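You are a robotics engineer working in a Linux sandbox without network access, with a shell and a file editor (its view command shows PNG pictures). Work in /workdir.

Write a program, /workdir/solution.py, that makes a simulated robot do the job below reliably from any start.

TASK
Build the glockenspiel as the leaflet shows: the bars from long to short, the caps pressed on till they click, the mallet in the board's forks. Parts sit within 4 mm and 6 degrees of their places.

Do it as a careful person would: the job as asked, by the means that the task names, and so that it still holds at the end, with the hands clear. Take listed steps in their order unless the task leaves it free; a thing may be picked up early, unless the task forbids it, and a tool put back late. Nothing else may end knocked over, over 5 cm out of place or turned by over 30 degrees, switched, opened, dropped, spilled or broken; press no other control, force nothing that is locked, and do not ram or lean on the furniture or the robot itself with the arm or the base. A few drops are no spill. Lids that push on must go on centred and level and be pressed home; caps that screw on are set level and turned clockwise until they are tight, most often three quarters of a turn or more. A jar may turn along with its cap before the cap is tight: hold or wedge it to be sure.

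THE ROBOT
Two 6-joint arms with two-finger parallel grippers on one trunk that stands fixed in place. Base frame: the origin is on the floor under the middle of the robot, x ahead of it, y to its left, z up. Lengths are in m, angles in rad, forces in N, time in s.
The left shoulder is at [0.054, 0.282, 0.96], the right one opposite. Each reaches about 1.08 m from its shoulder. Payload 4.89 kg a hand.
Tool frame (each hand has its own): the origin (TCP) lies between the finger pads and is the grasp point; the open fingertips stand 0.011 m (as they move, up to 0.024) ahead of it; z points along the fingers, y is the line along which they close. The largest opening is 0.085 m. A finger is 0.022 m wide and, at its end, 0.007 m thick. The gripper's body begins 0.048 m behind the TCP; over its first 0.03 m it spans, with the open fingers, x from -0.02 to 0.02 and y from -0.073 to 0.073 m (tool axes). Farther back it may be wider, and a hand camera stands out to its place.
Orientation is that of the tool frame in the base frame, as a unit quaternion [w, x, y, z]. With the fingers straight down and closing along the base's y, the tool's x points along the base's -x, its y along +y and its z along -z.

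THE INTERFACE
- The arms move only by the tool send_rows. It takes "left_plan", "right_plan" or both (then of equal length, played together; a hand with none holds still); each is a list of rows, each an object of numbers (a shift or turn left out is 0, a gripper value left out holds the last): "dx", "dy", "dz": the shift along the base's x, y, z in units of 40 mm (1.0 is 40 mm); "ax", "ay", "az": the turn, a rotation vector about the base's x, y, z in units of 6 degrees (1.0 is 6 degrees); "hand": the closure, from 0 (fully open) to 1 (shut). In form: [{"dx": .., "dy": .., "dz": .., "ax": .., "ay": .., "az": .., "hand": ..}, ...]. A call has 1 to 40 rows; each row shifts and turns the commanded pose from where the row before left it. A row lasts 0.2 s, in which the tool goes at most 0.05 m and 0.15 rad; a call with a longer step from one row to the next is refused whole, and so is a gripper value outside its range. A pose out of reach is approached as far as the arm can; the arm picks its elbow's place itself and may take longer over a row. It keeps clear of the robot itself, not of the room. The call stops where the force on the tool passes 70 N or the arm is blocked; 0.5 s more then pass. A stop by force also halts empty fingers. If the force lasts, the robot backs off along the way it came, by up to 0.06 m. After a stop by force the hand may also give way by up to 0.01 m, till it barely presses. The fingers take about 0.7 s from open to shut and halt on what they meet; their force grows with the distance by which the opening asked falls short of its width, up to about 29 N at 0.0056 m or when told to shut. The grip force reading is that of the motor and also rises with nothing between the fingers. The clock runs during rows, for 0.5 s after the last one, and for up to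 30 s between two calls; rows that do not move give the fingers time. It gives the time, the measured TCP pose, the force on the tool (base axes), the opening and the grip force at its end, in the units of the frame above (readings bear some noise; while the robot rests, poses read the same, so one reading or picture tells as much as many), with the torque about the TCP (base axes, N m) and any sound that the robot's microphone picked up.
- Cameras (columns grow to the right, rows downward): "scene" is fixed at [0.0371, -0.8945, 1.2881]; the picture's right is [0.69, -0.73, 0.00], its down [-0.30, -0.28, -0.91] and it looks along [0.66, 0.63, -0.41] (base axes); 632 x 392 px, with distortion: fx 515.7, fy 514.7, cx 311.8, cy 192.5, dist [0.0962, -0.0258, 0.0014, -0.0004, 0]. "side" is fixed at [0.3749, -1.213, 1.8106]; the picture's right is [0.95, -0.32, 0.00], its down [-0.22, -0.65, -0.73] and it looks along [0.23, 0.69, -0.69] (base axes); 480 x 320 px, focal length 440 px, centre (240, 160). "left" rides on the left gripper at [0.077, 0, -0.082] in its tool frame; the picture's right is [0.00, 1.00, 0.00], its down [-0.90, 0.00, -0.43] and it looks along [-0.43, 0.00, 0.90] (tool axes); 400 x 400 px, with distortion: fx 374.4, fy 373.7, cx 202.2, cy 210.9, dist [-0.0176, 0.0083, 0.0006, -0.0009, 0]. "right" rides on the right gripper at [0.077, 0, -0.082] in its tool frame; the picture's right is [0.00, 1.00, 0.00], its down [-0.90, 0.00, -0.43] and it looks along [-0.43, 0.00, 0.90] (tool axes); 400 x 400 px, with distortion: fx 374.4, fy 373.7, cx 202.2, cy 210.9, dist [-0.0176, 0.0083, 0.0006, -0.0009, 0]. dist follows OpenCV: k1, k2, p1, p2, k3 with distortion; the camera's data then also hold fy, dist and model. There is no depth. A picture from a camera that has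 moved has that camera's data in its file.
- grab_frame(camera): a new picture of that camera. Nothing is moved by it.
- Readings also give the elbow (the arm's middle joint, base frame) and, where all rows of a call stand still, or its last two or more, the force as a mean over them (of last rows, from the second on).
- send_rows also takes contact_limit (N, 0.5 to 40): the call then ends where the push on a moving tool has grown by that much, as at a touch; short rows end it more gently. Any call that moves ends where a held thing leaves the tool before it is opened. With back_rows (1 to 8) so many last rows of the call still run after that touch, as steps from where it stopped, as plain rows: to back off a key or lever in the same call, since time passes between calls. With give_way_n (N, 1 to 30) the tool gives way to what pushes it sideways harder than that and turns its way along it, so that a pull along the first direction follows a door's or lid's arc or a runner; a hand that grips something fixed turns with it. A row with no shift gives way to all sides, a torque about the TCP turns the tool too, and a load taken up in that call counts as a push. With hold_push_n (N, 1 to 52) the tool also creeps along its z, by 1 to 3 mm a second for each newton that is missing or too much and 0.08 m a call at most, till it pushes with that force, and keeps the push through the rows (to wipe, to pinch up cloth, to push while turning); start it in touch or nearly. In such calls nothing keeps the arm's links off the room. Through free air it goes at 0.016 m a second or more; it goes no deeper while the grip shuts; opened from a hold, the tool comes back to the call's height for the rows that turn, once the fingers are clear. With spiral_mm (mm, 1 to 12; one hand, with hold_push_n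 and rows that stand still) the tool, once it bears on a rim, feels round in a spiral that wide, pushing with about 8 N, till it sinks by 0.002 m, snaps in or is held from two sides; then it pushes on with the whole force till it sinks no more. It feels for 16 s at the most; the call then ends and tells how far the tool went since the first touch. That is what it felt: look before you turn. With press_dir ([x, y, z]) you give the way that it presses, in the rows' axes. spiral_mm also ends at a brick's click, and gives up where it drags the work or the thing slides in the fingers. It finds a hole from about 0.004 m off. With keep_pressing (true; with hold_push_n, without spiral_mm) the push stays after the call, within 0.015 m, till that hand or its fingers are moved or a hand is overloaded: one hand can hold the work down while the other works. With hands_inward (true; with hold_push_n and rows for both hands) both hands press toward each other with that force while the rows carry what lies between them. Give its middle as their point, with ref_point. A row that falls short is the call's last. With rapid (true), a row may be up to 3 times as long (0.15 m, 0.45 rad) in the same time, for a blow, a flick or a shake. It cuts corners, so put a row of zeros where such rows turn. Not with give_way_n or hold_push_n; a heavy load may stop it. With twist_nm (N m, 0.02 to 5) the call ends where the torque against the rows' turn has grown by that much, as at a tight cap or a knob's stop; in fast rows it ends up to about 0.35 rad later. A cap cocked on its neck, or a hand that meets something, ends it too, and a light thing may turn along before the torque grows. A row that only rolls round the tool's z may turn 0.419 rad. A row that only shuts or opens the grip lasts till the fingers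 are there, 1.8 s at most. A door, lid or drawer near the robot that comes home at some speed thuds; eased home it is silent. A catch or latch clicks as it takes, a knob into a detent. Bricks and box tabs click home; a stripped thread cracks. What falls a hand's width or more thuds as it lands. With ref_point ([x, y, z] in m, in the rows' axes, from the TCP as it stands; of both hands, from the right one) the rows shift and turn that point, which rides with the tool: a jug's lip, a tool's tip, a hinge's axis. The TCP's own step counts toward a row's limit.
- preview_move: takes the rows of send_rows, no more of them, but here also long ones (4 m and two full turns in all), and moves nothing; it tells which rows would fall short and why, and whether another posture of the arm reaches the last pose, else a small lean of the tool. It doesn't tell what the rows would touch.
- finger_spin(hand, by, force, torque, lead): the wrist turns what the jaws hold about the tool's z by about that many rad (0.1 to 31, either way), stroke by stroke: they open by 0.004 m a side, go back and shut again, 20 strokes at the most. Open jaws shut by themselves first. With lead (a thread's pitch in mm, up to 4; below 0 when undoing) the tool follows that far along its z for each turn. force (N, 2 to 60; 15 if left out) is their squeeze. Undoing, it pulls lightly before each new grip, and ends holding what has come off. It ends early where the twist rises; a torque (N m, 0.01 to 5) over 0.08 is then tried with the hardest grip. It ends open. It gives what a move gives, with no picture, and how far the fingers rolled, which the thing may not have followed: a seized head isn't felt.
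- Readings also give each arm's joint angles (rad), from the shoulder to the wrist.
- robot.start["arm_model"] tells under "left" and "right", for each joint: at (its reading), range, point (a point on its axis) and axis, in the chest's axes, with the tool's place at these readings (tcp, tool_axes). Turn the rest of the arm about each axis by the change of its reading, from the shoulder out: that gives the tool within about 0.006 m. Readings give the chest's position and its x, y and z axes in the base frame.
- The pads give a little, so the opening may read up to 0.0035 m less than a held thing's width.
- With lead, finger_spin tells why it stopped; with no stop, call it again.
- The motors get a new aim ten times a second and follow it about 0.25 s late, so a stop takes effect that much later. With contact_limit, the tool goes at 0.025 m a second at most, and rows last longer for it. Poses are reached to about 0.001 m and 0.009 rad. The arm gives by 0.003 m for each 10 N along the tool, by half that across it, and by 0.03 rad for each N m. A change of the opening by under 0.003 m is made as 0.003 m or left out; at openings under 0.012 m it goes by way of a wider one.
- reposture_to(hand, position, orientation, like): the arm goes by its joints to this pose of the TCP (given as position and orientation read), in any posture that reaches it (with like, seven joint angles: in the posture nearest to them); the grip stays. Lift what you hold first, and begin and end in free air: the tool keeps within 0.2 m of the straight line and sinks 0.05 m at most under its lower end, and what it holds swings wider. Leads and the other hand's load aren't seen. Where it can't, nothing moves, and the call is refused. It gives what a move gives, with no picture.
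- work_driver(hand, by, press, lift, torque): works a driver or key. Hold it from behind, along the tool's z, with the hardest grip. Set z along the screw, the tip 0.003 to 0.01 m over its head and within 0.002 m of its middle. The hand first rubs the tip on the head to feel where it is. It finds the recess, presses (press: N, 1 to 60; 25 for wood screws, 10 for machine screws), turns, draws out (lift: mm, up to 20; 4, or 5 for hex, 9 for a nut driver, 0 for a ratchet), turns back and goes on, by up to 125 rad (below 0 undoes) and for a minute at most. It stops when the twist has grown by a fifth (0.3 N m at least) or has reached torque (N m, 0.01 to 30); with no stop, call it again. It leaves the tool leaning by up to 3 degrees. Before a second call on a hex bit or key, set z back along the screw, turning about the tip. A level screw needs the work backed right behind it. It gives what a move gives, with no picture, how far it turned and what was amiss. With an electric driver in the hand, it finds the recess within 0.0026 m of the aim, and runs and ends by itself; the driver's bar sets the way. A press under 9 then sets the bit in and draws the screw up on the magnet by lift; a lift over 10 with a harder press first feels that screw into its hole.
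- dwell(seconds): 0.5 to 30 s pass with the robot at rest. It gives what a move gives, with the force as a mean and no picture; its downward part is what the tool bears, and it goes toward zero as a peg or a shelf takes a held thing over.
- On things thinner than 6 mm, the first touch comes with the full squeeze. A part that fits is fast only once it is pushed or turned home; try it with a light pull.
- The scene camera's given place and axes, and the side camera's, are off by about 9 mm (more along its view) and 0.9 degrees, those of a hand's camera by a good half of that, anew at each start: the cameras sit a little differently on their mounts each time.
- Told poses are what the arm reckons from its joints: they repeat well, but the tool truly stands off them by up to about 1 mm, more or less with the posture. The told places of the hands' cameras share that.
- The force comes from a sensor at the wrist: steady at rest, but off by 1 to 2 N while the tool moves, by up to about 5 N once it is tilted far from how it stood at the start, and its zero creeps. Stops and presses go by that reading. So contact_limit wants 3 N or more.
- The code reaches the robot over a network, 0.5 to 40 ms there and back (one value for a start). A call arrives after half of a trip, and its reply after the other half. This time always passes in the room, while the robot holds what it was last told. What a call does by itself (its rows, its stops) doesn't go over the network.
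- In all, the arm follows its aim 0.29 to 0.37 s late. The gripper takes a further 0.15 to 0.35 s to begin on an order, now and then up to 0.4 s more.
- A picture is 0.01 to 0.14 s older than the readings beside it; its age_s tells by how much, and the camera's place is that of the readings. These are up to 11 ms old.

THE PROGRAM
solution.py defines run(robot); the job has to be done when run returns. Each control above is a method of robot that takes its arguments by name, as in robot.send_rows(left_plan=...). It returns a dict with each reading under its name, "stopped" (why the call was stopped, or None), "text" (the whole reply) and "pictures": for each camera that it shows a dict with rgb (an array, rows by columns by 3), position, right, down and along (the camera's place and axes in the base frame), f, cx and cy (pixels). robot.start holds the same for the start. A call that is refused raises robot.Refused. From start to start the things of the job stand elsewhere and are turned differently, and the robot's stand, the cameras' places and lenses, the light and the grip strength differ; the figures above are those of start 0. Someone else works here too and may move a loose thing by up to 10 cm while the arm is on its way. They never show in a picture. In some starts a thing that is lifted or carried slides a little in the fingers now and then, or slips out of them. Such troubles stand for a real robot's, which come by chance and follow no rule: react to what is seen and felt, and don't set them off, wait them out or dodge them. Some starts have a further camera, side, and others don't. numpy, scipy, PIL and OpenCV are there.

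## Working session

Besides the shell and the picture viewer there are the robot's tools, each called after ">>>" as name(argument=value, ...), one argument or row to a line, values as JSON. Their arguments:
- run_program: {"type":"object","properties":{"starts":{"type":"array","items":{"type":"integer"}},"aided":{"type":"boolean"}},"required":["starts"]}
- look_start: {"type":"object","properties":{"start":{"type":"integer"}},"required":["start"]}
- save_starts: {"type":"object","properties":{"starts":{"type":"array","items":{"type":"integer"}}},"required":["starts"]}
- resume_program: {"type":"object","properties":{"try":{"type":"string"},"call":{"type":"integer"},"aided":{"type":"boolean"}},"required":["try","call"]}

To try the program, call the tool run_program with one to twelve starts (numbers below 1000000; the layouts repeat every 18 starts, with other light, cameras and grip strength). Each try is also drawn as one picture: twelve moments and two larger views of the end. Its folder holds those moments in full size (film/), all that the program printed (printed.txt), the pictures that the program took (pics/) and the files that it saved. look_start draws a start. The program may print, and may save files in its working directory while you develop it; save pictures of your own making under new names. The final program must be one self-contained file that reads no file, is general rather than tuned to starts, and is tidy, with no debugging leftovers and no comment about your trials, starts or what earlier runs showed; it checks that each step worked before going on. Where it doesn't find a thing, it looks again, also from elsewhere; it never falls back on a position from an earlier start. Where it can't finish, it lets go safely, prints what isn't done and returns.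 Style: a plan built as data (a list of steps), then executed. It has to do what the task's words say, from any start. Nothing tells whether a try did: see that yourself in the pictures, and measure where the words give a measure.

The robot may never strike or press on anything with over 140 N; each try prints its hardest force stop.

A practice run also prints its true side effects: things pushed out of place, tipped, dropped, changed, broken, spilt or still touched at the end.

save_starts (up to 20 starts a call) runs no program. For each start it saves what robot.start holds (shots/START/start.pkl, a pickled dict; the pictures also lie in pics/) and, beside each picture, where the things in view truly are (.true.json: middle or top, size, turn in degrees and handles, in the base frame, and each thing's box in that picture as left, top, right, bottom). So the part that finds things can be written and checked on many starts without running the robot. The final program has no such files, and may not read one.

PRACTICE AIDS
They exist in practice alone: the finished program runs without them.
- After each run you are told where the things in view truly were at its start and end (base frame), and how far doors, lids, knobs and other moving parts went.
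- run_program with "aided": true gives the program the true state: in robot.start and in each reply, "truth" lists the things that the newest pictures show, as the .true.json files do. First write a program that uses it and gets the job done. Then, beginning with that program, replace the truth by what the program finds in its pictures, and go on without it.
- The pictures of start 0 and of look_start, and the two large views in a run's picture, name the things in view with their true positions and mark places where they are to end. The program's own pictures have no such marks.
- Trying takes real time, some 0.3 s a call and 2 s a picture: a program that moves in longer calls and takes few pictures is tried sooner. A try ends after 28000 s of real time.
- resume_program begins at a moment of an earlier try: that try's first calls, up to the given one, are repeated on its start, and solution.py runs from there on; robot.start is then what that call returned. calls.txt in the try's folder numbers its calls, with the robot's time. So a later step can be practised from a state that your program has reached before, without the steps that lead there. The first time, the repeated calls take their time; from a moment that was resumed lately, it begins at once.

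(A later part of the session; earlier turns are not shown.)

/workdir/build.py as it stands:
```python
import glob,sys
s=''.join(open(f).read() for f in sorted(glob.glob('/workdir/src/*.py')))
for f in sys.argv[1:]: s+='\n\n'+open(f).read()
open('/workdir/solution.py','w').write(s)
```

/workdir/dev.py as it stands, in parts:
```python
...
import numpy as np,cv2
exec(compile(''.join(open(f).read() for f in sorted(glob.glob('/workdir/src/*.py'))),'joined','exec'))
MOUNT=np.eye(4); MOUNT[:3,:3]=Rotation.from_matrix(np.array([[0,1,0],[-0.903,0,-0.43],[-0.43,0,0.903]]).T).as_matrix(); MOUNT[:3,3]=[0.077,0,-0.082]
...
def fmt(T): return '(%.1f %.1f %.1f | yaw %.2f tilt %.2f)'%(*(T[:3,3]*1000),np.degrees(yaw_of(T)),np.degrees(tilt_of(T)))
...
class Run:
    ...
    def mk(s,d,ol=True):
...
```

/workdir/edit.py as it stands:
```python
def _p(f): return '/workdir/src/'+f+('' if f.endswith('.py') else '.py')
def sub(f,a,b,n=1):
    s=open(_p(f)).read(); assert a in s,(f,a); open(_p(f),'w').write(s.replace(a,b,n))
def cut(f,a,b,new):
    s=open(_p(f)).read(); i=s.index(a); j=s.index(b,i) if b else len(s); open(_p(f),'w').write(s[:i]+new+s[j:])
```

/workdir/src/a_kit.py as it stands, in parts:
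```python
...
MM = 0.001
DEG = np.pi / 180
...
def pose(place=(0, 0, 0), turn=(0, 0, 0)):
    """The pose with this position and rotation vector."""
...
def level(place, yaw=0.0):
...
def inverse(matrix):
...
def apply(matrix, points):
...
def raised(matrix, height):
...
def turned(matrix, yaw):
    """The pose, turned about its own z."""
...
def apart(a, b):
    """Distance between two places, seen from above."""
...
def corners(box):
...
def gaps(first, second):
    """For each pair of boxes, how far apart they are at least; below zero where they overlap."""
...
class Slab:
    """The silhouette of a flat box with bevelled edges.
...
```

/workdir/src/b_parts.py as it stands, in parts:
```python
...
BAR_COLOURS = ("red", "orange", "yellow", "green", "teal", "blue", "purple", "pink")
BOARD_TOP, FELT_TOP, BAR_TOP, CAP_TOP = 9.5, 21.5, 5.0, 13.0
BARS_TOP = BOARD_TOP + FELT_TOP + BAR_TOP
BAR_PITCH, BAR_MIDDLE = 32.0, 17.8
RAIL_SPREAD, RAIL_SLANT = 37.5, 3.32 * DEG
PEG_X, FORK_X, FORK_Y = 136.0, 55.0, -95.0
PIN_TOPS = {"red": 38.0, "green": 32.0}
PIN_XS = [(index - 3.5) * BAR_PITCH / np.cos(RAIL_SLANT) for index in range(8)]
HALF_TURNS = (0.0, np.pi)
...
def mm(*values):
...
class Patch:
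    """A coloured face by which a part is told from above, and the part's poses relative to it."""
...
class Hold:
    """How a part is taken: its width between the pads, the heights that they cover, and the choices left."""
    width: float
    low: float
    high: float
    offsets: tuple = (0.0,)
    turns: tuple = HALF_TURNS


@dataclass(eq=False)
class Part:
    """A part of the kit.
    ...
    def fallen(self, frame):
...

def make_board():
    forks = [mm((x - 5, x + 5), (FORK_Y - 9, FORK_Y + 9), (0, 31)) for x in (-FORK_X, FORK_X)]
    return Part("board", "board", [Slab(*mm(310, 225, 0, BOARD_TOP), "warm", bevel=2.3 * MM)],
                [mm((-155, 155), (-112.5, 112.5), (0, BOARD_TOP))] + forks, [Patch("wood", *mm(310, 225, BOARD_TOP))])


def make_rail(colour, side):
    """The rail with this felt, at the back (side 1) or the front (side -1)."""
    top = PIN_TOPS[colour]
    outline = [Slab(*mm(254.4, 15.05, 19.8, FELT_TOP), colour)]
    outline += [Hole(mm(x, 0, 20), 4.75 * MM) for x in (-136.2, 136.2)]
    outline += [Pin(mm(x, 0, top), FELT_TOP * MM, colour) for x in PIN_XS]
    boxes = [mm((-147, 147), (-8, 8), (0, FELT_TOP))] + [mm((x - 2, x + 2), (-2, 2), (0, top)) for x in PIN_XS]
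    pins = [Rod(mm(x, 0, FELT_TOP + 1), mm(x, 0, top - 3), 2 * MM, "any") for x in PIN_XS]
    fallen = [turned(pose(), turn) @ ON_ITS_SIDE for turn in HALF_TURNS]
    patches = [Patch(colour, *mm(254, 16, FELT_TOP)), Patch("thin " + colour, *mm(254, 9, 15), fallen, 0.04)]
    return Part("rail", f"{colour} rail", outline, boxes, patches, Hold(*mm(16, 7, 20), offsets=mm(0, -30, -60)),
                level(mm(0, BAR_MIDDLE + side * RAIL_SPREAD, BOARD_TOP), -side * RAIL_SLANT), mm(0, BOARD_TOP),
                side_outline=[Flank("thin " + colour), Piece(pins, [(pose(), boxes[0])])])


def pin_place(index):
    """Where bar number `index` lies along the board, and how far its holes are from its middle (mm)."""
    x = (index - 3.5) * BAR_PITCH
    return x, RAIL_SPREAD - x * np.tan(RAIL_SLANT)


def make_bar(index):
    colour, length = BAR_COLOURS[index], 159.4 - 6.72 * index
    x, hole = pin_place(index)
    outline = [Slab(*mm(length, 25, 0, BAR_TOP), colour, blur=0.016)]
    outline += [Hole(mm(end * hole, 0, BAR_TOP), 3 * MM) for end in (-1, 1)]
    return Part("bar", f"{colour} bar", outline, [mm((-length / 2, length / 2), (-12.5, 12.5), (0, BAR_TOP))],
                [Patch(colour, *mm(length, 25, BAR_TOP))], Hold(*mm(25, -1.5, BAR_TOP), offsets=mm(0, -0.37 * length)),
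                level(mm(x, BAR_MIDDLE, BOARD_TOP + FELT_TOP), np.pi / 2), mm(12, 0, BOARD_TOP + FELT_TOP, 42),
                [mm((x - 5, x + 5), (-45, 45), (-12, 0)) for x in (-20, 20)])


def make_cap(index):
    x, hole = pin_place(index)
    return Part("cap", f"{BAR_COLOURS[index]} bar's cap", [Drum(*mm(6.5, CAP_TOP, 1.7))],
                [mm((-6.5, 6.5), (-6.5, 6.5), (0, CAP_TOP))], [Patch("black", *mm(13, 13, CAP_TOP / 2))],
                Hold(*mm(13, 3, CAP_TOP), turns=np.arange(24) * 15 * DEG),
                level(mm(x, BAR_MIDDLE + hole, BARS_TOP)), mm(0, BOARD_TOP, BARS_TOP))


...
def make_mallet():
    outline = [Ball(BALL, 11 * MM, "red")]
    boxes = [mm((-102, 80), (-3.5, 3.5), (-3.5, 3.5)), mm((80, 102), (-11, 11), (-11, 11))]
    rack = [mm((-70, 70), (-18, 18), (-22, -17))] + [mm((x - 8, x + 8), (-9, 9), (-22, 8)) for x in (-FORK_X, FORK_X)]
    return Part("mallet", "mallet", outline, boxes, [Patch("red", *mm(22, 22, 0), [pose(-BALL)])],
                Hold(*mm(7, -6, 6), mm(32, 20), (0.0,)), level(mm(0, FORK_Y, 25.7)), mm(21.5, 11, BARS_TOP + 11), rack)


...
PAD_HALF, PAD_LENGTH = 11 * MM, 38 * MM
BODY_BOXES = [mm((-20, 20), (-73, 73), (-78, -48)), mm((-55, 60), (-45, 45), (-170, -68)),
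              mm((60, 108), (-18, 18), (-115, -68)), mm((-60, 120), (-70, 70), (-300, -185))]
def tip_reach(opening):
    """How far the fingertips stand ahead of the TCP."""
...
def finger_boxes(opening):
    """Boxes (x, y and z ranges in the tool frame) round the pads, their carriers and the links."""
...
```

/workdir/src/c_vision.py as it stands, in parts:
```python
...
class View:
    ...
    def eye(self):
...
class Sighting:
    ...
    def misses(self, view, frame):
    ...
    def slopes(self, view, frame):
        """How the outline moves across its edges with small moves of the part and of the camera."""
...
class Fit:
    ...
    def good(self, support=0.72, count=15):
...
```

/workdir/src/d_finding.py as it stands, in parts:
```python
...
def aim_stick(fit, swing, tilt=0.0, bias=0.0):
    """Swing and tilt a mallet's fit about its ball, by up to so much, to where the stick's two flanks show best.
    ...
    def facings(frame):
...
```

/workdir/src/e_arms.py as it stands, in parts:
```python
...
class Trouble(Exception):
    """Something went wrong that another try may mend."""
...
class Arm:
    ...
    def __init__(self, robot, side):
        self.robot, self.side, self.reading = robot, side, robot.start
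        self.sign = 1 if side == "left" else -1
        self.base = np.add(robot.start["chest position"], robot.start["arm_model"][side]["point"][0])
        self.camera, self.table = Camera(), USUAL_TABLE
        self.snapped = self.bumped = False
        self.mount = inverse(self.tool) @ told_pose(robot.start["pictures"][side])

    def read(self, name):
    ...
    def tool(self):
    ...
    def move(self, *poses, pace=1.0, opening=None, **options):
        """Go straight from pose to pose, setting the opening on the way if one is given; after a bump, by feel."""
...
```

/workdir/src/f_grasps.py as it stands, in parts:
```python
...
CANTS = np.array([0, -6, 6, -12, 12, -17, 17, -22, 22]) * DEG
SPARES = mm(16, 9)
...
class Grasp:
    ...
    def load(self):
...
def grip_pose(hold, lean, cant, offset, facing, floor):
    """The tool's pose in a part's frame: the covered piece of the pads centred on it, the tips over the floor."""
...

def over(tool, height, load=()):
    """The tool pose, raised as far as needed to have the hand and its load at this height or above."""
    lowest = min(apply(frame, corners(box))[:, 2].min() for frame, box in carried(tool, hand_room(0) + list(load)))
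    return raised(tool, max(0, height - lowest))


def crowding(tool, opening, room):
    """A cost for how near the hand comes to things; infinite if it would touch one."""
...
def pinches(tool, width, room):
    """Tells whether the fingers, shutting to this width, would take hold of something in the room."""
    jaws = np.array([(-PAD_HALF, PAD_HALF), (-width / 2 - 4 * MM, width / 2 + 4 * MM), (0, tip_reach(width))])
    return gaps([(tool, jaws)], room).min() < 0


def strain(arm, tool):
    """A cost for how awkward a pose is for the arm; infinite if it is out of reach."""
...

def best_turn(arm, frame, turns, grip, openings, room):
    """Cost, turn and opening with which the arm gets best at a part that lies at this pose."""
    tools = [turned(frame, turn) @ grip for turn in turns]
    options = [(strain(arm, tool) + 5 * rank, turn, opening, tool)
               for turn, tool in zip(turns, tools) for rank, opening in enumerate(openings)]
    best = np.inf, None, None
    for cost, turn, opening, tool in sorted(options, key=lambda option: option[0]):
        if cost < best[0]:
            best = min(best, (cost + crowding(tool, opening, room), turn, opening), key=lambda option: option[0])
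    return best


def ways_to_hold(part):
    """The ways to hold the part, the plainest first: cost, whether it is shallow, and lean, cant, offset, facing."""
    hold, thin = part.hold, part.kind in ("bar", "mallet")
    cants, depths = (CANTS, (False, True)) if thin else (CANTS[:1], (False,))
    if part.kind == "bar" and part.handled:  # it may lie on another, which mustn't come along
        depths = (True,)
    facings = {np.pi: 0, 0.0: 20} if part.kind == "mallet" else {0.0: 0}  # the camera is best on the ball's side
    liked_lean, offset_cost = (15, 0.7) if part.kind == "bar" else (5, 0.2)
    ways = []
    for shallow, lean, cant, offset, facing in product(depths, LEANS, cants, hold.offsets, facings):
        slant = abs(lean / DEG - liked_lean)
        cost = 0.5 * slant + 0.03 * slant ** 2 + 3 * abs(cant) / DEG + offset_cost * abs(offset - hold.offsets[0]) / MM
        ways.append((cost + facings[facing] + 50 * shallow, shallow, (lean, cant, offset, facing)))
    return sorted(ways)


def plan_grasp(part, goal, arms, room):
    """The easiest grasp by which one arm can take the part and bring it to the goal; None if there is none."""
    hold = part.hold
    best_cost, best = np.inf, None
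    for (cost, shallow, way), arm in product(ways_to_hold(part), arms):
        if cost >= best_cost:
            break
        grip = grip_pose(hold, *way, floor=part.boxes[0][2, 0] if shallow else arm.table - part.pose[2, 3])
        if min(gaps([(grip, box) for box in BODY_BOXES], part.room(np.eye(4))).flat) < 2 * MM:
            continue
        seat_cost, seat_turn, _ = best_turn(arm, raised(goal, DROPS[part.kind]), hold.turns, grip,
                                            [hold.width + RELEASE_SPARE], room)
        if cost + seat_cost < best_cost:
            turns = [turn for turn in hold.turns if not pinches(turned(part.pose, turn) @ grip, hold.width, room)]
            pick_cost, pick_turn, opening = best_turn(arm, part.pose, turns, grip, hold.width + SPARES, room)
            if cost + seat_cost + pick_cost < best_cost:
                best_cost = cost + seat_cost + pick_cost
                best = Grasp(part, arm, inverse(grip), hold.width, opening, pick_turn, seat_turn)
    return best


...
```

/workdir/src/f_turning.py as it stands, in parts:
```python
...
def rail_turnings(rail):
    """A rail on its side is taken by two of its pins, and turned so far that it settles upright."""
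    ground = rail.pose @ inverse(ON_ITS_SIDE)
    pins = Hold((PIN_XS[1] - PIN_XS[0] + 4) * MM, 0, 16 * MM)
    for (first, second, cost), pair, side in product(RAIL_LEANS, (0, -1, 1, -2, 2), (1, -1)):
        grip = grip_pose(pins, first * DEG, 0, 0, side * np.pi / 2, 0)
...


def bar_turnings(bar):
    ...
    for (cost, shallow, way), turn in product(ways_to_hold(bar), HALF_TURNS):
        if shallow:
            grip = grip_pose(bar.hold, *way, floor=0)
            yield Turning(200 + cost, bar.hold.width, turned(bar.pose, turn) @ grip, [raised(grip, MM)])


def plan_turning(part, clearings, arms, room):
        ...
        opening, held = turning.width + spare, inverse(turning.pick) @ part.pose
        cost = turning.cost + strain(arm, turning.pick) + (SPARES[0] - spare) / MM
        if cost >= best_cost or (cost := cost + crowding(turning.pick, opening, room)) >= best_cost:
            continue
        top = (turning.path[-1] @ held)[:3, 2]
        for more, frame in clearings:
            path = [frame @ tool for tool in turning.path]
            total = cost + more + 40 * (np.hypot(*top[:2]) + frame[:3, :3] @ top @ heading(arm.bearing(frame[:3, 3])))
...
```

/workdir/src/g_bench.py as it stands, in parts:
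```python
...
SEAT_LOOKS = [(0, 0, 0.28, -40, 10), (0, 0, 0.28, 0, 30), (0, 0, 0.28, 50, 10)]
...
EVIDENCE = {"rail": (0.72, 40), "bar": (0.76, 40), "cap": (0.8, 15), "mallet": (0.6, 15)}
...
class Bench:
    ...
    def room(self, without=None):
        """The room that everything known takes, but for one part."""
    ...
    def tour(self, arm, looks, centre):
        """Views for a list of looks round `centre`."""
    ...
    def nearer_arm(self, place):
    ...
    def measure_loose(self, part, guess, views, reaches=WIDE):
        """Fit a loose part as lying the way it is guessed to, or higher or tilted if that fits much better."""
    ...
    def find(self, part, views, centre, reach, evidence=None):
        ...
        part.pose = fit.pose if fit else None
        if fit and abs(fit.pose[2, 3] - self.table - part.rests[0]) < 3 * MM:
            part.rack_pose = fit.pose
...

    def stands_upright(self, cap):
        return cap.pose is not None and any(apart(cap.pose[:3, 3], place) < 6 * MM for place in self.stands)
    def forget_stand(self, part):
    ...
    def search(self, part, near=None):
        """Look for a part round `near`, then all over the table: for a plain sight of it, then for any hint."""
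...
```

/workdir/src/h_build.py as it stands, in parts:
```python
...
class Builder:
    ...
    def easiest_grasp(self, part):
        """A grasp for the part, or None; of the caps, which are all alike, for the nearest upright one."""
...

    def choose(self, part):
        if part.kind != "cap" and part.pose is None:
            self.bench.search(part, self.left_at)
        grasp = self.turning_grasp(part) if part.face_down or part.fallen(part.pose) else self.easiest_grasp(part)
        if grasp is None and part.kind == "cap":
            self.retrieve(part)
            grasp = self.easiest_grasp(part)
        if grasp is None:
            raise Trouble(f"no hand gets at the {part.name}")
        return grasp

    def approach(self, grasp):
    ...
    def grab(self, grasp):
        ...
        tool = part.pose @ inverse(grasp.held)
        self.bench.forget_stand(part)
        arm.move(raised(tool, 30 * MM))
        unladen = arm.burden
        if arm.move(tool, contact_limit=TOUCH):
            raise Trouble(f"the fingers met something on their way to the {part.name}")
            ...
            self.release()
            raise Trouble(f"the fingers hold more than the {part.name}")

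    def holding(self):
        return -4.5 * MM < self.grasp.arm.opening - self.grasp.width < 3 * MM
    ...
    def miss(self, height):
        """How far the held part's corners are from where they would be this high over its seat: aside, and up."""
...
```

View /workdir/v/a.png

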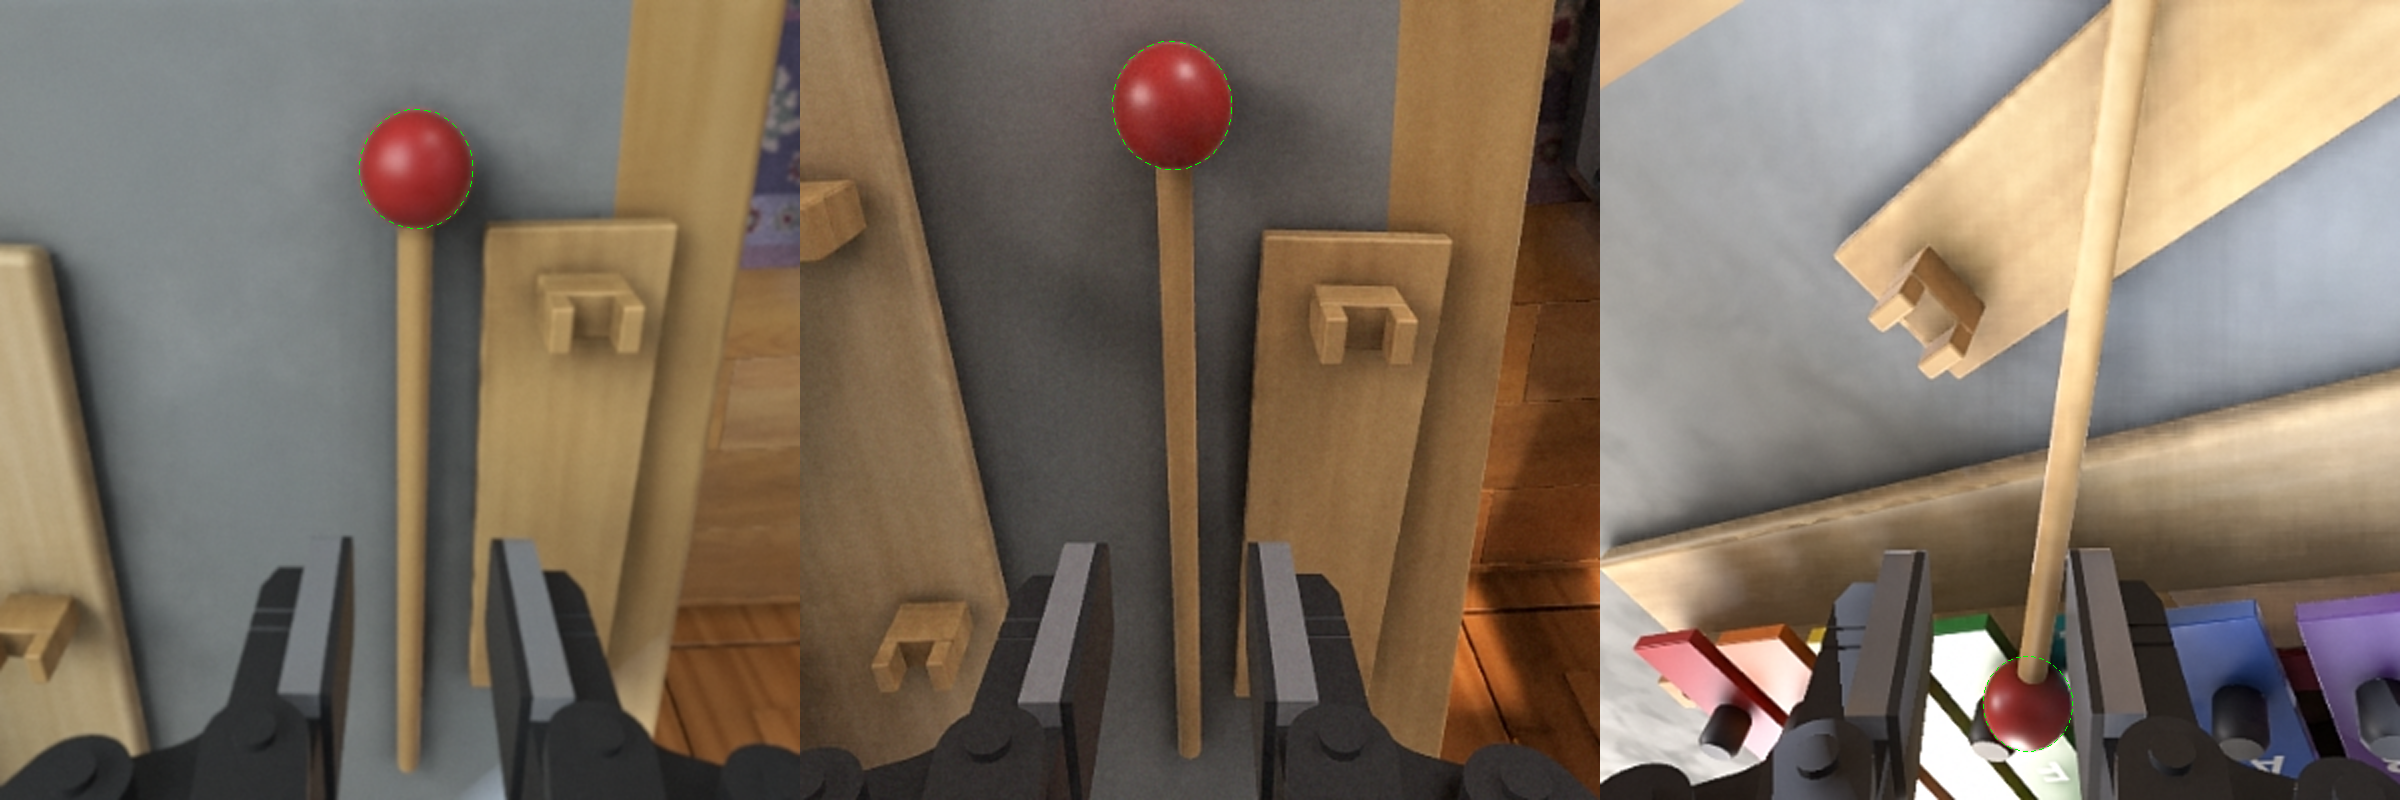

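```bash
cd /workdir && cat > t81.py <<'E'
from dev import *
# thickness of the mallet rack's plate, from where the fingers stopped
for rn,n in (('043_start201',786),('043_start205',784),('043_start205',822)):
    r=Run(rn); q=r.rec[n-1][2]
    T=pose(q['right_position'],Rotation.from_quat(np.roll(q['right_orientation'],-1)).as_rotvec())
    print(rn,n,min(apply(T,corners(b))[:,2].min() for b in finger_boxes(q['right_width'])),q['right_contact_force'])
E
python3 t81.py; grep -h "STEP fit the mallet" -B0 runs/043_start202/log.txt; python3 - <<'E'
import json,glob
d=json.load(open(sorted(glob.glob('/workdir/shots/0/pics/*scene.true.json'))[0]))
for t in (d if isinstance(d,list) else d['things']): print({k:v for k,v in t.items() if k in('name','size','centre','top','middle')})
E
```

```text
043_start201 786 0.725488676363024 [-0.1, -0.2, 3.4]
043_start205 784 0.7264118170894713 [0.0, -2.0, 1.5]
043_start205 822 0.7246950845695022 [-0.2, -1.1, 1.3]
STEP fit the mallet after #784
{'name': 'glockenspiel board', 'centre': [0.827, -0.09, 0.735], 'size': [0.31, 0.225, 0.031]}
{'name': 'red felted rail', 'centre': [0.769, -0.329, 0.739], 'size': [0.294, 0.016, 0.038]}
{'name': 'green felted rail', 'centre': [0.881, -0.572, 0.736], 'size': [0.294, 0.016, 0.032]}
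{'name': 'red bar', 'centre': [0.717, 0.245, 0.734], 'size': [0.025, 0.159, 0.005]}
{'name': 'orange bar', 'centre': [0.97, 0.206, 0.734], 'size': [0.025, 0.153, 0.005]}
{'name': 'yellow bar', 'centre': [0.701, 0.136, 0.734], 'size': [0.025, 0.146, 0.005]}
{'name': 'green bar', 'centre': [0.97, 0.316, 0.734], 'size': [0.025, 0.139, 0.005]}
{'name': 'teal bar', 'centre': [0.97, 0.151, 0.734], 'size': [0.025, 0.133, 0.005]}
{'name': 'blue bar', 'centre': [0.725, 0.299, 0.734], 'size': [0.025, 0.126, 0.005]}
{'name': 'purple bar', 'centre': [0.97, 0.261, 0.734], 'size': [0.025, 0.119, 0.005]}
{'name': 'pink bar', 'centre': [0.709, 0.19, 0.734], 'size': [0.025, 0.112, 0.005]}
{'name': 'mallet', 'centre': [0.662, -0.013, 0.741], 'size': [0.204, 0.022, 0.022]}
{'name': 'pin cap', 'centre': [0.677, -0.386, 0.726], 'size': [0.013, 0.013, 0.013]}
{'name': 'pin cap', 'centre': [0.758, -0.42, 0.726], 'size': [0.013, 0.013, 0.013]}
{'name': 'pin cap', 'centre': [0.813, -0.366, 0.726], 'size': [0.013, 0.013, 0.013]}
{'name': 'pin cap', 'centre': [0.723, -0.387, 0.726], 'size': [0.013, 0.013, 0.013]}
```

```bash
cd /workdir && awk '/STEP fit the mallet/{p=1} p' runs/043_start202/log.txt | grep -E "truth|fit cand" | cut -c1-170 | head -20; cat mkresume.py; cat retrack.py
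```

```text
  fit candidates mallet [788] (613.6 -107.5 740.9|y-0.3 t0.0) d (-1.15 -0.38 0.00|-0.00 -0.00 -0.34) sup 0.67 n11
  fit candidates mallet [788] (613.6 -107.5 740.9|y-0.3 t0.0) d (-0.00 0.01 0.06|0.00 -0.00 0.00) sup 0.67 n11
  fit candidates mallet [788] (769.3 -206.2 740.5|y-0.2 t0.0) d (-0.50 0.17 -0.43|0.00 0.00 0.00) sup 1.00 n2
  fit candidates mallet [788] (614.4 -112.6 730.4|y-0.9 t0.0) d (-1.82 -0.97 0.00|-0.00 -0.00 -0.87) sup 0.76 n13
  fit candidates mallet [788] (614.5 -112.7 730.5|y-0.9 t0.0) d (0.08 -0.11 0.16|-0.00 -0.00 -0.00) sup 0.67 n11
  fit candidates mallet [788] (611.8 -92.8 766.4|y-0.6 t0.0) d (-1.37 -0.65 -0.00|-0.00 0.00 -0.58) sup 0.87 n14
  fit candidates mallet [788] (611.8 -92.9 766.1|y-0.6 t0.0) d (-0.04 -0.11 -0.27|0.00 0.00 -0.00) sup 0.87 n14
  fit candidates mallet [788] (753.6 -185.3 766.4|y-2.9 t0.0) d (-0.63 -3.20 0.01|-0.00 -0.00 -2.87) sup 0.77 n7
  fit candidates mallet [788] (753.3 -185.5 766.4|y-2.9 t0.0) d (-0.26 -0.19 0.01|-0.00 -0.00 -0.00) sup 0.88 n8
  fit candidates mallet [790, 792] (614.0 -108.5 740.9|y0.2 t0.0) d (-0.37 0.22 -0.03|-0.00 0.00 0.21) sup 1.00 n70
  fit candidates mallet [790, 792] (723.4 -199.7 740.9|y-0.8 t0.0) d (-0.39 -0.92 -0.00|-0.00 0.00 -0.82) sup 1.00 n2
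  fit candidates mallet [792] (761.4 -202.4 740.9|y-1.9 t0.0) d (0.11 -2.18 0.00|-0.00 -0.00 -1.95) sup 1.00 n7
  fit candidates mallet [792] (761.4 -202.8 741.0|y-1.9 t0.0) d (0.01 -0.42 0.14|-0.00 -0.00 -0.00) sup 1.00 n7
  fit candidates mallet [804, 806, 814] (699.9 -86.1 740.0|y1.2 t0.0) d (-0.53 1.05 0.60|0.00 -0.00 0.00) sup 0.63 n5
  fit candidates mallet [804] (453.3 -247.5 739.4|y-0.1 t0.0) d (-4.57 -0.12 0.01|-0.00 -0.00 -0.11) sup 0.56 n9
  fit candidates mallet [804] (452.4 -250.1 740.8|y-0.1 t0.0) d (-0.89 -2.58 1.33|-0.00 -0.00 -0.00) sup 0.82 n13
  fit candidates mallet [804, 806, 814] (685.1 -203.4 739.4|y-0.9 t0.0) d (2.18 -0.98 0.01|-0.00 -0.00 -0.87) sup 0.94 n17
  fit candidates mallet [804] (452.6 -202.3 739.4|y0.1 t0.0) d (-5.27 0.16 0.01|-0.00 -0.00 0.14) sup 0.81 n13
  fit candidates mallet [804] (452.4 -202.3 739.5|y0.1 t0.0) d (-0.21 0.01 0.06|-0.00 -0.00 0.00) sup 0.81 n13
  fit candidates mallet [821, 823, 827] (1084.5 144.8 739.4|y-0.7 t0.0) d (-0.41 -0.81 -0.00|-0.00 0.00 -0.72) sup 0.67 n16
import sys,pickle,glob,os
d=glob.glob('/workdir/runs/%s*'%sys.argv[1])[0]; S=pickle.load(open(d+'/states.pkl','rb'))[sys.argv[2].split('>')[0]]; st,rec=pickle.load(open(d+'/rec.pkl','rb'))
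A=pickle.load(open(d+'/states.pkl','rb'))
st=dict(st); st['pictures']={c:{k:v for k,v in p.items() if k!='rgb'} for c,p in st['pictures'].items()}
last=[r for n,k,r in rec[:S['n']] if n!='grab_frame'][-1]
open('/workdir/d_resume.py','w').write("""
_S,_ST,_LAST=_pk.loads(%r)
_mp=make_plan; _bi=Bench.__init__
def _binit(b,robot):
    now=robot.start; robot.start=_ST; _bi(b,robot)
    for p,v in zip([b.board]+b.parts,_S['parts']): p.pose,p.fitted,p.clicked,p.rack_pose,p.handled=(*v,False)[:5]
    for a,v in zip(b.arms,_S['arms']): a.camera.offset,a.camera.gains,a.table,a.base,a.mount=v; a.reading=now if 'left_position' in now else _LAST
    b.leaflet=_S['leaflet']; b.stands=_S.get('stands',[c.pose[:3,3] for c in b.loose_caps if c.pose is not None]); b.busy=None if _S['busy'] is None else b.arms[_S['busy']]
Bench.__init__=_binit
def make_plan(*a):
    P=_mp(*a); W=[s.words for s in P]; k=W.index(%r); return P[k:k+%d]
"""%(pickle.dumps((S,st,last)),sys.argv[2].split('>')[-1],int(sys.argv[3]) if len(sys.argv)>3 else 99))
os.system('cd /workdir && python3 build.py d_log.py d_resume.py '+' '.join(sys.argv[4:])); print(os.path.basename(d),'call',S['n']+len(open(d+'/calls.txt').read().strip().split(chr(10)))-len(rec))
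from dev import *
class FR:
    def __init__(s,st): s.start=st
def bench_at(R,n):
    """bench in the state of the step in which call n lies"""
    S=pickle.load(open(R.dir+'/states.pkl','rb')); st=max((s for s in S.values() if s['n']<n),key=lambda s:s['n'])
    b=Bench(FR(R.start))
    for p,(po,fi,cl,ra,*_) in zip([b.board]+b.parts,st['parts']): p.pose,p.fitted,p.clicked,p.rack_pose=po,fi,cl,ra
    for a,(off,g,t,base,m) in zip(b.arms,st['arms']): a.camera.offset,a.camera.gains,a.table=off,g,t
    b.leaflet=st['leaflet']; b.stands=st['stands']; return b
def prepared(R,d):
    b=bench_at(R,d['n']); f=R.mk(d,False); side=[k for k in R.rec[d['n']-1][2]['pictures']]
    b.busy=b.arms[0 if side==['left'] else 1]
    b.board.pose=d['guess']
    for p,(o,po) in zip(b.parts,d['kids']): p.pose,p.fitted=po,True
    return b,f.views
```

```bash
cd /workdir && cat > t82.py <<'E'
from retrack import *
import time
ims=[]
for rn in ('043_start202','043_start201','043_start205','043_start200','043_start203','043_start204','043_start206'):
    R=Run(rn); S=pickle.load(open(R.dir+'/states.pkl','rb'))
    if 'fit the mallet' not in S: continue
    n0=S['fit the mallet']['n']
    by={}
    for d in R.fits:
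        if d['who']=='candidates' and d['name']=='mallet' and d['n']>n0 and len(d['views'])>1 and d['sup']>0.75 and d['count']>25: by.setdefault(d['n'],[]).append(d)
    for n,ds in list(by.items())[:3]:
      for d in ds[:3]:
        f=R.mk(d); f.pose=d['pose']; v0=f.found
        aim_stick(f,np.pi); a=f.pose.copy(); s1=f.found/v0; f.found=v0
        t=time.time(); aim_stick(f,15*DEG,20*DEG); 
        print(rn,n,[v[0] for v in d['views']],'sup %.2f'%d['sup'],fmt(a),'%.2f'%s1,'->',fmt(f.pose),'pitch %.1f'%np.degrees(np.arcsin(f.pose[2,0])),'%.2f'%(f.found/v0),'%.1fs'%(time.time()-t))
E
python3 t82.py
```

```text
043_start202 792 [790, 792] sup 1.00 (679.2 -20.9 740.9 | yaw -73.54 tilt 0.00) 1.00 -> (679.9 -20.7 739.3 | yaw -74.04 tilt 1.00) pitch 1.0 1.00 0.7s
043_start202 827 [804, 806, 814] sup 1.00 (705.8 -49.2 764.9 | yaw -25.42 tilt 0.00) 1.00 -> (712.3 -45.8 737.6 | yaw -29.29 tilt 17.49) pitch 17.5 1.00 0.8s
043_start202 860 [837, 839, 847] sup 1.00 (705.9 -48.8 764.9 | yaw -25.62 tilt 0.01) 1.00 -> (711.4 -45.4 740.6 | yaw -29.21 tilt 15.49) pitch 15.5 1.00 0.8s
043_start201 751 [741, 751] sup 0.96 (676.8 -56.6 732.5 | yaw -93.24 tilt 0.01) 1.00 -> (675.3 -61.4 702.9 | yaw -92.45 tilt 19.00) pitch 19.0 1.00 0.5s
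043_start201 782 [772, 782] sup 0.96 (676.7 -56.3 732.3 | yaw -93.28 tilt 0.01) 1.00 -> (674.8 -61.7 701.1 | yaw -92.23 tilt 20.00) pitch 20.0 1.00 0.4s
043_start205 779 [756, 766, 758] sup 1.00 (628.5 18.0 733.1 | yaw -92.94 tilt 0.01) 1.00 -> (628.1 17.7 725.2 | yaw -92.69 tilt 5.00) pitch 5.0 1.00 0.8s
043_start205 817 [794, 804, 796] sup 1.00 (628.5 18.0 732.9 | yaw -92.83 tilt 0.01) 1.00 -> (628.0 17.6 724.2 | yaw -92.58 tilt 5.50) pitch 5.5 1.00 0.7s
043_start205 817 [809, 811, 807] sup 0.79 (808.4 59.6 741.2 | yaw 27.83 tilt 0.00) 1.00 -> (808.6 63.7 760.2 | yaw 25.54 tilt 12.00) pitch -12.0 1.00 0.7s
043_start205 817 [809, 811, 807] sup 0.82 (807.8 59.1 743.2 | yaw 28.33 tilt 0.00) 1.00 -> (801.0 77.0 752.7 | yaw 16.28 tilt 5.99) pitch -6.0 1.00 0.7s
043_start204 715 [705, 707, 715] sup 1.00 (655.5 64.1 733.2 | yaw -84.51 tilt 0.01) 1.00 -> (655.6 63.9 726.1 | yaw -84.51 tilt 4.50) pitch 4.5 1.00 0.7s
```

```bash
cd /workdir && cat > e1.py <<'E'
from edit import *
sub('b_parts','''    """How a part is taken: its width between the pads, the heights that they cover, and the choices left."""
    width: float
    low: float
    high: float
''','''    """How a part is taken: its width between the pads, the heights that they cover, and the choices left.

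    Both pads have to get down to `shallowest` at least.
    """
    width: float
    low: float
    high: float
    shallowest: float
''')
sub('b_parts','''    forks = [mm((x - 5, x + 5), (FORK_Y - 9, FORK_Y + 9), (0, 31)) for x in (-FORK_X, FORK_X)]
    return Part("board", "board", [Slab(*mm(310, 225, 0, BOARD_TOP), "warm", bevel=2.3 * MM)],
                [mm((-155, 155), (-112.5, 112.5), (0, BOARD_TOP))] + forks, [Patch("wood", *mm(310, 225, BOARD_TOP))])
''','''    pegs = [(x, BAR_MIDDLE + side * (RAIL_SPREAD - x * np.tan(RAIL_SLANT))) for x in (-PEG_X, PEG_X) for side in (-1, 1)]
    boxes = [mm((-155, 155), (-112.5, 112.5), (0, BOARD_TOP))]
    boxes += [mm((x - 5, x + 5), (FORK_Y - 9, FORK_Y + 9), (0, 31)) for x in (-FORK_X, FORK_X)]
    boxes += [mm((x - 4, x + 4), (y - 4, y + 4), (0, 25.5)) for x, y in pegs]
    return Part("board", "board", [Slab(*mm(310, 225, 0, BOARD_TOP), "warm", bevel=2.3 * MM)], boxes,
                [Patch("wood", *mm(310, 225, BOARD_TOP))])
''')
sub('b_parts','Hold(*mm(16, 7, 20), offsets=mm(0, -30, -60))','Hold(*mm(16, 7, 20, 15), mm(0, -30, -60))')
sub('b_parts','Hold(*mm(25, -1.5, BAR_TOP), offsets=mm(0, -0.37 * length))','Hold(*mm(25, -1.5, BAR_TOP, 3.5), mm(0, -0.37 * length))')
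sub('b_parts','Hold(*mm(13, 3, CAP_TOP), turns','Hold(*mm(13, 3, CAP_TOP, 9), turns')
sub('b_parts','''    rack = [mm((-70, 70), (-18, 18), (-22, -17))]''','''    rack = [mm((-70, 70), (-18, 18), (-22, -15))]''')
sub('b_parts','''                Hold(*mm(7, -6, 6), mm(32, 20), (0.0,)), level(mm(0, FORK_Y, 25.7)), mm(21.5, 11, BARS_TOP + 11), rack)''',
'''                Hold(*mm(7, -6, 6, -1), mm(32, 20), (0.0,)), level(mm(0, FORK_Y, 25.7)),
                mm(21.5, 11, BARS_TOP + 11), rack)''')

sub('e_arms','''        self.snapped = self.bumped = False
''','''        self.snapped = self.bumped = False
        self.misses = []  # tool poses at which a part wasn't got
''')

sub('f_grasps','''def over(tool, height''','''def bites(hold, grip):
    """Tells whether both pads get far enough down the part."""
    tips = [[(x, side * hold.width / 2, tip_reach(hold.width)) for x in (-PAD_HALF, PAD_HALF)] for side in (-1, 1)]
    return apply(grip, tips)[..., 2].min(1).max() < hold.shallowest


def over(tool, height''')
sub('f_grasps','''def best_turn(arm''','''def wariness(arm, tool):
    """A cost for how like a pose is to those at which the arm has missed a part."""
    def unlike(miss):
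        sines = np.linalg.norm(np.cross(tool[:3, 1:3].T, miss[:3, 1:3].T), axis=1)
        return np.linalg.norm((tool - miss) @ (0, 0, tip_reach(0), 1)) / (20 * MM) + sines.sum()

    return sum(30 * max(0, 1 - unlike(miss)) for miss in arm.misses)


def best_turn(arm''')
sub('f_grasps','''    options = [(strain(arm, tool) + 5 * rank,''','''    options = [(strain(arm, tool) + wariness(arm, tool) + 5 * rank,''')
sub('f_grasps','''    cants, depths = (CANTS, (False, True)) if thin else (CANTS[:1], (False,))
    if part.kind == "bar" and part.handled:  # it may lie on another, which mustn't come along
        depths = (True,)
''','''    cants, depths = (CANTS, {False: 0, True: 50}) if thin else (CANTS[:1], {False: 0})
    if part.kind == "bar" and part.handled:  # it may lie on another, which mustn't come along
        depths[False] = 150
''')
sub('f_grasps','cost + facings[facing] + 50 * shallow','cost + facings[facing] + depths[shallow]')
sub('f_grasps','''        if min(gaps([(grip, box) for box in BODY_BOXES], part.room(np.eye(4))).flat) < 2 * MM:
''','''        if not bites(hold, grip) or gaps([(grip, box) for box in BODY_BOXES], part.room(np.eye(4))).min() < 2 * MM:
''')

sub('f_turning','''        if shallow:
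            grip = grip_pose(bar.hold, *way, floor=0)
''','''        if shallow and bites(bar.hold, grip := grip_pose(bar.hold, *way, floor=0)):
''')
sub('f_turning','''        cost = turning.cost + strain(arm, turning.pick) + (SPARES[0] - spare) / MM
        if cost >= best_cost or (cost := cost + crowding(turning.pick, opening, room)) >= best_cost:
            continue
''','''        cost = turning.cost + strain(arm, turning.pick) + wariness(arm, turning.pick) + (SPARES[0] - spare) / MM
        if cost >= best_cost or pinches(turning.pick, turning.width, room):
            continue
        cost += crowding(turning.pick, opening, room)
''')
sub('f_turning','''        for more, frame in clearings:
''','''        for more, frame in clearings if cost < best_cost else []:
''')

sub('g_bench','''        if fit and abs(fit.pose[2, 3] - self.table - part.rests[0]) < 3 * MM:''','''        if fit and not part.handled and abs(fit.pose[2, 3] - self.table - part.rests[0]) < 3 * MM:''')
sub('g_bench','''    def stands_upright(self, cap):''','''    def measure_slope(self, mallet):
        """Measure from several sides how the stick of a fallen mallet slopes."""
        middle = mallet.pose[:3, 3]
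        fit = self.measure_loose(mallet, mallet.pose, self.tour(self.nearer_arm(middle), SEAT_LOOKS, middle))
        if fit.good(*EVIDENCE["mallet"]) and len(fit.views) > 1:
            aim_stick(fit, 15 * DEG, 20 * DEG)
            mallet.pose = fit.pose

    def stands_upright(self, cap):''')

sub('h_build','''    def choose(self, part):
        if part.kind != "cap" and part.pose is None:
            self.bench.search(part, self.left_at)
''','''    def homing_grasp(self, part):
        """A grasp that lays a part back where it first lay, which leaves more ways to hold it; or None."""
        bench, home = self.bench, part.rack_pose
        if home is None or part.fallen(part.pose) or apart(home[:3, 3], part.pose[:3, 3]) < 5 * MM:
            return None
        if grasp := plan_grasp(part, home, bench.arms, bench.room(without=part)):
            grasp.path = [turned(home, grasp.seat_turn) @ inverse(grasp.held)]
        return grasp

    def choose(self, part):
        if part.kind != "cap" and part.pose is None:
            self.bench.search(part, self.left_at)
        if part.kind == "mallet" and part.handled:
            self.bench.measure_slope(part)
''')
sub('h_build','''            grasp = self.easiest_grasp(part)
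        if grasp is None:
''','''            grasp = self.easiest_grasp(part)
        elif grasp is None:
            grasp = self.homing_grasp(part)
        if grasp is None:
''')
sub('h_build','''        self.bench.forget_stand(part)
        arm.move(raised(tool, 30 * MM))
''','''        self.bench.forget_stand(part)
        arm.misses.append(tool)
        arm.move(raised(tool, 30 * MM))
''')
sub('h_build','''            raise Trouble(f"the fingers hold more than the {part.name}")
''','''            raise Trouble(f"the fingers hold more than the {part.name}")
        arm.misses.pop()
''')
E
python3 e1.py && awk 'length>120' src/*.py; cat tplan.py
```

```text
    pegs = [(x, BAR_MIDDLE + side * (RAIL_SPREAD - x * np.tan(RAIL_SLANT))) for x in (-PEG_X, PEG_X) for side in (-1, 1)]
from dev import *
from alltruth import truth
class FR:
    def __init__(s,n): s.start=pickle.load(open(f'/workdir/shots/{n}/start.pkl','rb'))
def bench_of(n):
    b=Bench(FR(n)); T=truth(n); caps=iter(b.caps)
    for t in T:
        nm=t['name'].replace('felted ','').replace('glockenspiel ',''); yaw=np.radians(t['yaw'])
        if nm=='board': b.board.pose=level((*t['centre'][:2],0.72),yaw)
        elif nm=='pin cap':
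            c=next(caps,None)
            if c: c.pose=level((*t['centre'][:2],0.72))
        else:
            p=[p for p in b.parts if p.name==nm]
            if not p: continue
            p=p[0]; p.pose=level((*t['centre'][:2],0.72+p.rests[0]),yaw+(np.pi/2 if p.kind=='bar' else 0)); p.rack_pose=p.pose
    return b
def desc(g,goal):
    if g is None: return 'NONE'
    T=inverse(g.held); s1=g.arm.posture(raised(turned(g.part.pose,g.pick_turn)@T,.03)); s2=g.arm.posture(raised(turned(goal,g.seat_turn)@T,.03))
    return '%s L%.0f C%.0f x%.0f s%.0f/%.0f r%.0f/%.0f'%(g.arm.side[0],np.degrees(np.arcsin(-T[2,0])),np.degrees(np.arcsin(T[2,1])),T[0,3]*1000,s1[0]*1000,s2[0]*1000,np.degrees(s1[1]),np.degrees(s2[1]))+(' away' if g.part.kind=='mallet' and T[0,0]<0 else '')
if __name__=='__main__':
  kinds=sys.argv[1].split(',')
  for n in map(int,sys.argv[2:] or range(18)):
    b=bench_of(n); out=[]
    for p in b.parts:
        goal=b.goal(p)
        if p.kind in kinds and p.pose is not None: out.append(p.name.split()[0]+' '+desc(plan_grasp(p,goal,b.arms,b.room(without=p)),goal))
        p.pose,p.fitted=goal,True
    print(n,' | '.join(out))
```

```bash
cd /workdir && cat > e2.py <<'E'
from edit import *
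sub('b_parts','''    pegs = [(x, BAR_MIDDLE + side * (RAIL_SPREAD - x * np.tan(RAIL_SLANT))) for x in (-PEG_X, PEG_X) for side in (-1, 1)]
''','''    pegs = [(x, BAR_MIDDLE + side * spread_at(x)) for x in (-PEG_X, PEG_X) for side in (-1, 1)]
''')
sub('b_parts','''def make_board():''','''def spread_at(x):
    """How far the rails are from the line of the bars' middles at this place along the board (mm)."""
    return RAIL_SPREAD - x * np.tan(RAIL_SLANT)


def make_board():''')
cut('b_parts','def pin_place(index):','def make_bar','')
sub('b_parts','''    colour, length = BAR_COLOURS[index], 159.4 - 6.72 * index
    x, hole = pin_place(index)
''','''    colour, length, x = BAR_COLOURS[index], 159.4 - 6.72 * index, BAR_XS[index]
''')
sub('b_parts','mm(end * hole, 0, BAR_TOP)','mm(end * spread_at(x), 0, BAR_TOP)')
sub('b_parts','''    x, hole = pin_place(index)
''','''    x = BAR_XS[index]
''')
sub('b_parts','BAR_MIDDLE + hole','BAR_MIDDLE + spread_at(x)')
sub('b_parts','''PIN_XS = [(index - 3.5) * BAR_PITCH / np.cos(RAIL_SLANT) for index in range(8)]''','''BAR_XS = (np.arange(8) - 3.5) * BAR_PITCH
PIN_XS = BAR_XS / np.cos(RAIL_SLANT)''')
sub('f_grasps','''    jaws = np.array([(-PAD_HALF, PAD_HALF), (-width / 2 - 4 * MM, width / 2 + 4 * MM), (0, tip_reach(width))])''',
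'''    jaws = np.array([(-PAD_HALF, PAD_HALF), (-width / 2 - 4 * MM, width / 2 + 4 * MM), (0, tip_reach(width) - MM)])''')
sub('f_turning','''    pins = Hold((PIN_XS[1] - PIN_XS[0] + 4) * MM, 0, 16 * MM)''','''    pins = Hold(*mm(PIN_XS[1] - PIN_XS[0] + 4, 0, 16, 7))''')
E
python3 e2.py && awk 'length>120' src/*.py; grep -n pin_place src/*.py; (python3 tplan.py rail,bar,cap,mallet > /tmp/new.txt) ; mkdir -p /tmp/old && sed 's#/workdir/src/#/workdir/src_bak_ctx7/#' dev.py > /tmp/old/dev.py && cp tplan.py alltruth.py /tmp/old/ && (cd /tmp/old && python3 tplan.py rail,bar,cap,mallet > /tmp/old.txt); python3 - <<'E'
for a,b in zip(open('/tmp/old.txt'),open('/tmp/new.txt')):
    for x,y in zip(a.strip().split(' | '),b.strip().split(' | ')):
        if x!=y or 'NONE' in y: print(a.split()[0],x,'=>',y)
E
grep -n "" /tmp/new.txt | sed -n 10p | cut -c1-900
```

```text
10:9 red r L5 C-0 x-1 s697/765 r13/13 | green r L10 C-0 x-3 s565/770 r4/11 | red l L29 C17 x-64 s381/786 r17/76 | orange l L34 C12 x-6 s667/792 r20/71 | yellow l L35 C6 x-6 s436/780 r5/71 | green l L30 C-0 x-4 s708/778 r23/69 | teal l L20 C-0 x-3 s711/770 r14/68 | blue l L15 C-0 x-3 s494/753 r19/66 | purple l L15 C-0 x-3 s746/726 r21/65 | pink l L15 C-0 x-3 s490/699 r9/64 | red r L30 C-0 x-6 s489/774 r2/-7 | orange r L20 C-0 x-5 s552/778 r-1/-7 | yellow r L15 C-0 x-4 s507/767 r-1/-7 | green r L10 C-0 x-2 s735/758 r7/-6 | mallet r L10 C0 x35 s555/776 r-89/20Traceback (most recent call last):
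  File "/tmp/old/tplan.py", line 27, in <module>
    goal=b.goal(p)
  File "joined", line 1728, in goal
ValueError: matmul: Input operand 0 does not have enough dimensions (has 0, gufunc core with signature (n?,k),(k,m?)->(n?,m?) requires 1)
```

```bash
cd /workdir && python3 /tmp/old/tplan.py rail,bar,cap,mallet > /tmp/old.txt; wc -l /tmp/old.txt /tmp/new.txt; python3 - <<'E'
for a,b in zip(open('/tmp/old.txt'),open('/tmp/new.txt')):
    for x,y in zip(a.strip().split(' | '),b.strip().split(' | ')):
        if x!=y or 'NONE' in y: print(a.split()[0],x,'=>',y)
E
```

```text
   18 /tmp/old.txt
   18 /tmp/new.txt
   36 total
4 mallet r L-5 C17 x19 s710/774 r-84/103 => mallet r L-10 C12 x17 s692/786 r-82/101
14 mallet r L-9 C22 x18 s750/793 r-73/108 => mallet r L24 C-17 x14 s760/788 r113/-75 away
```

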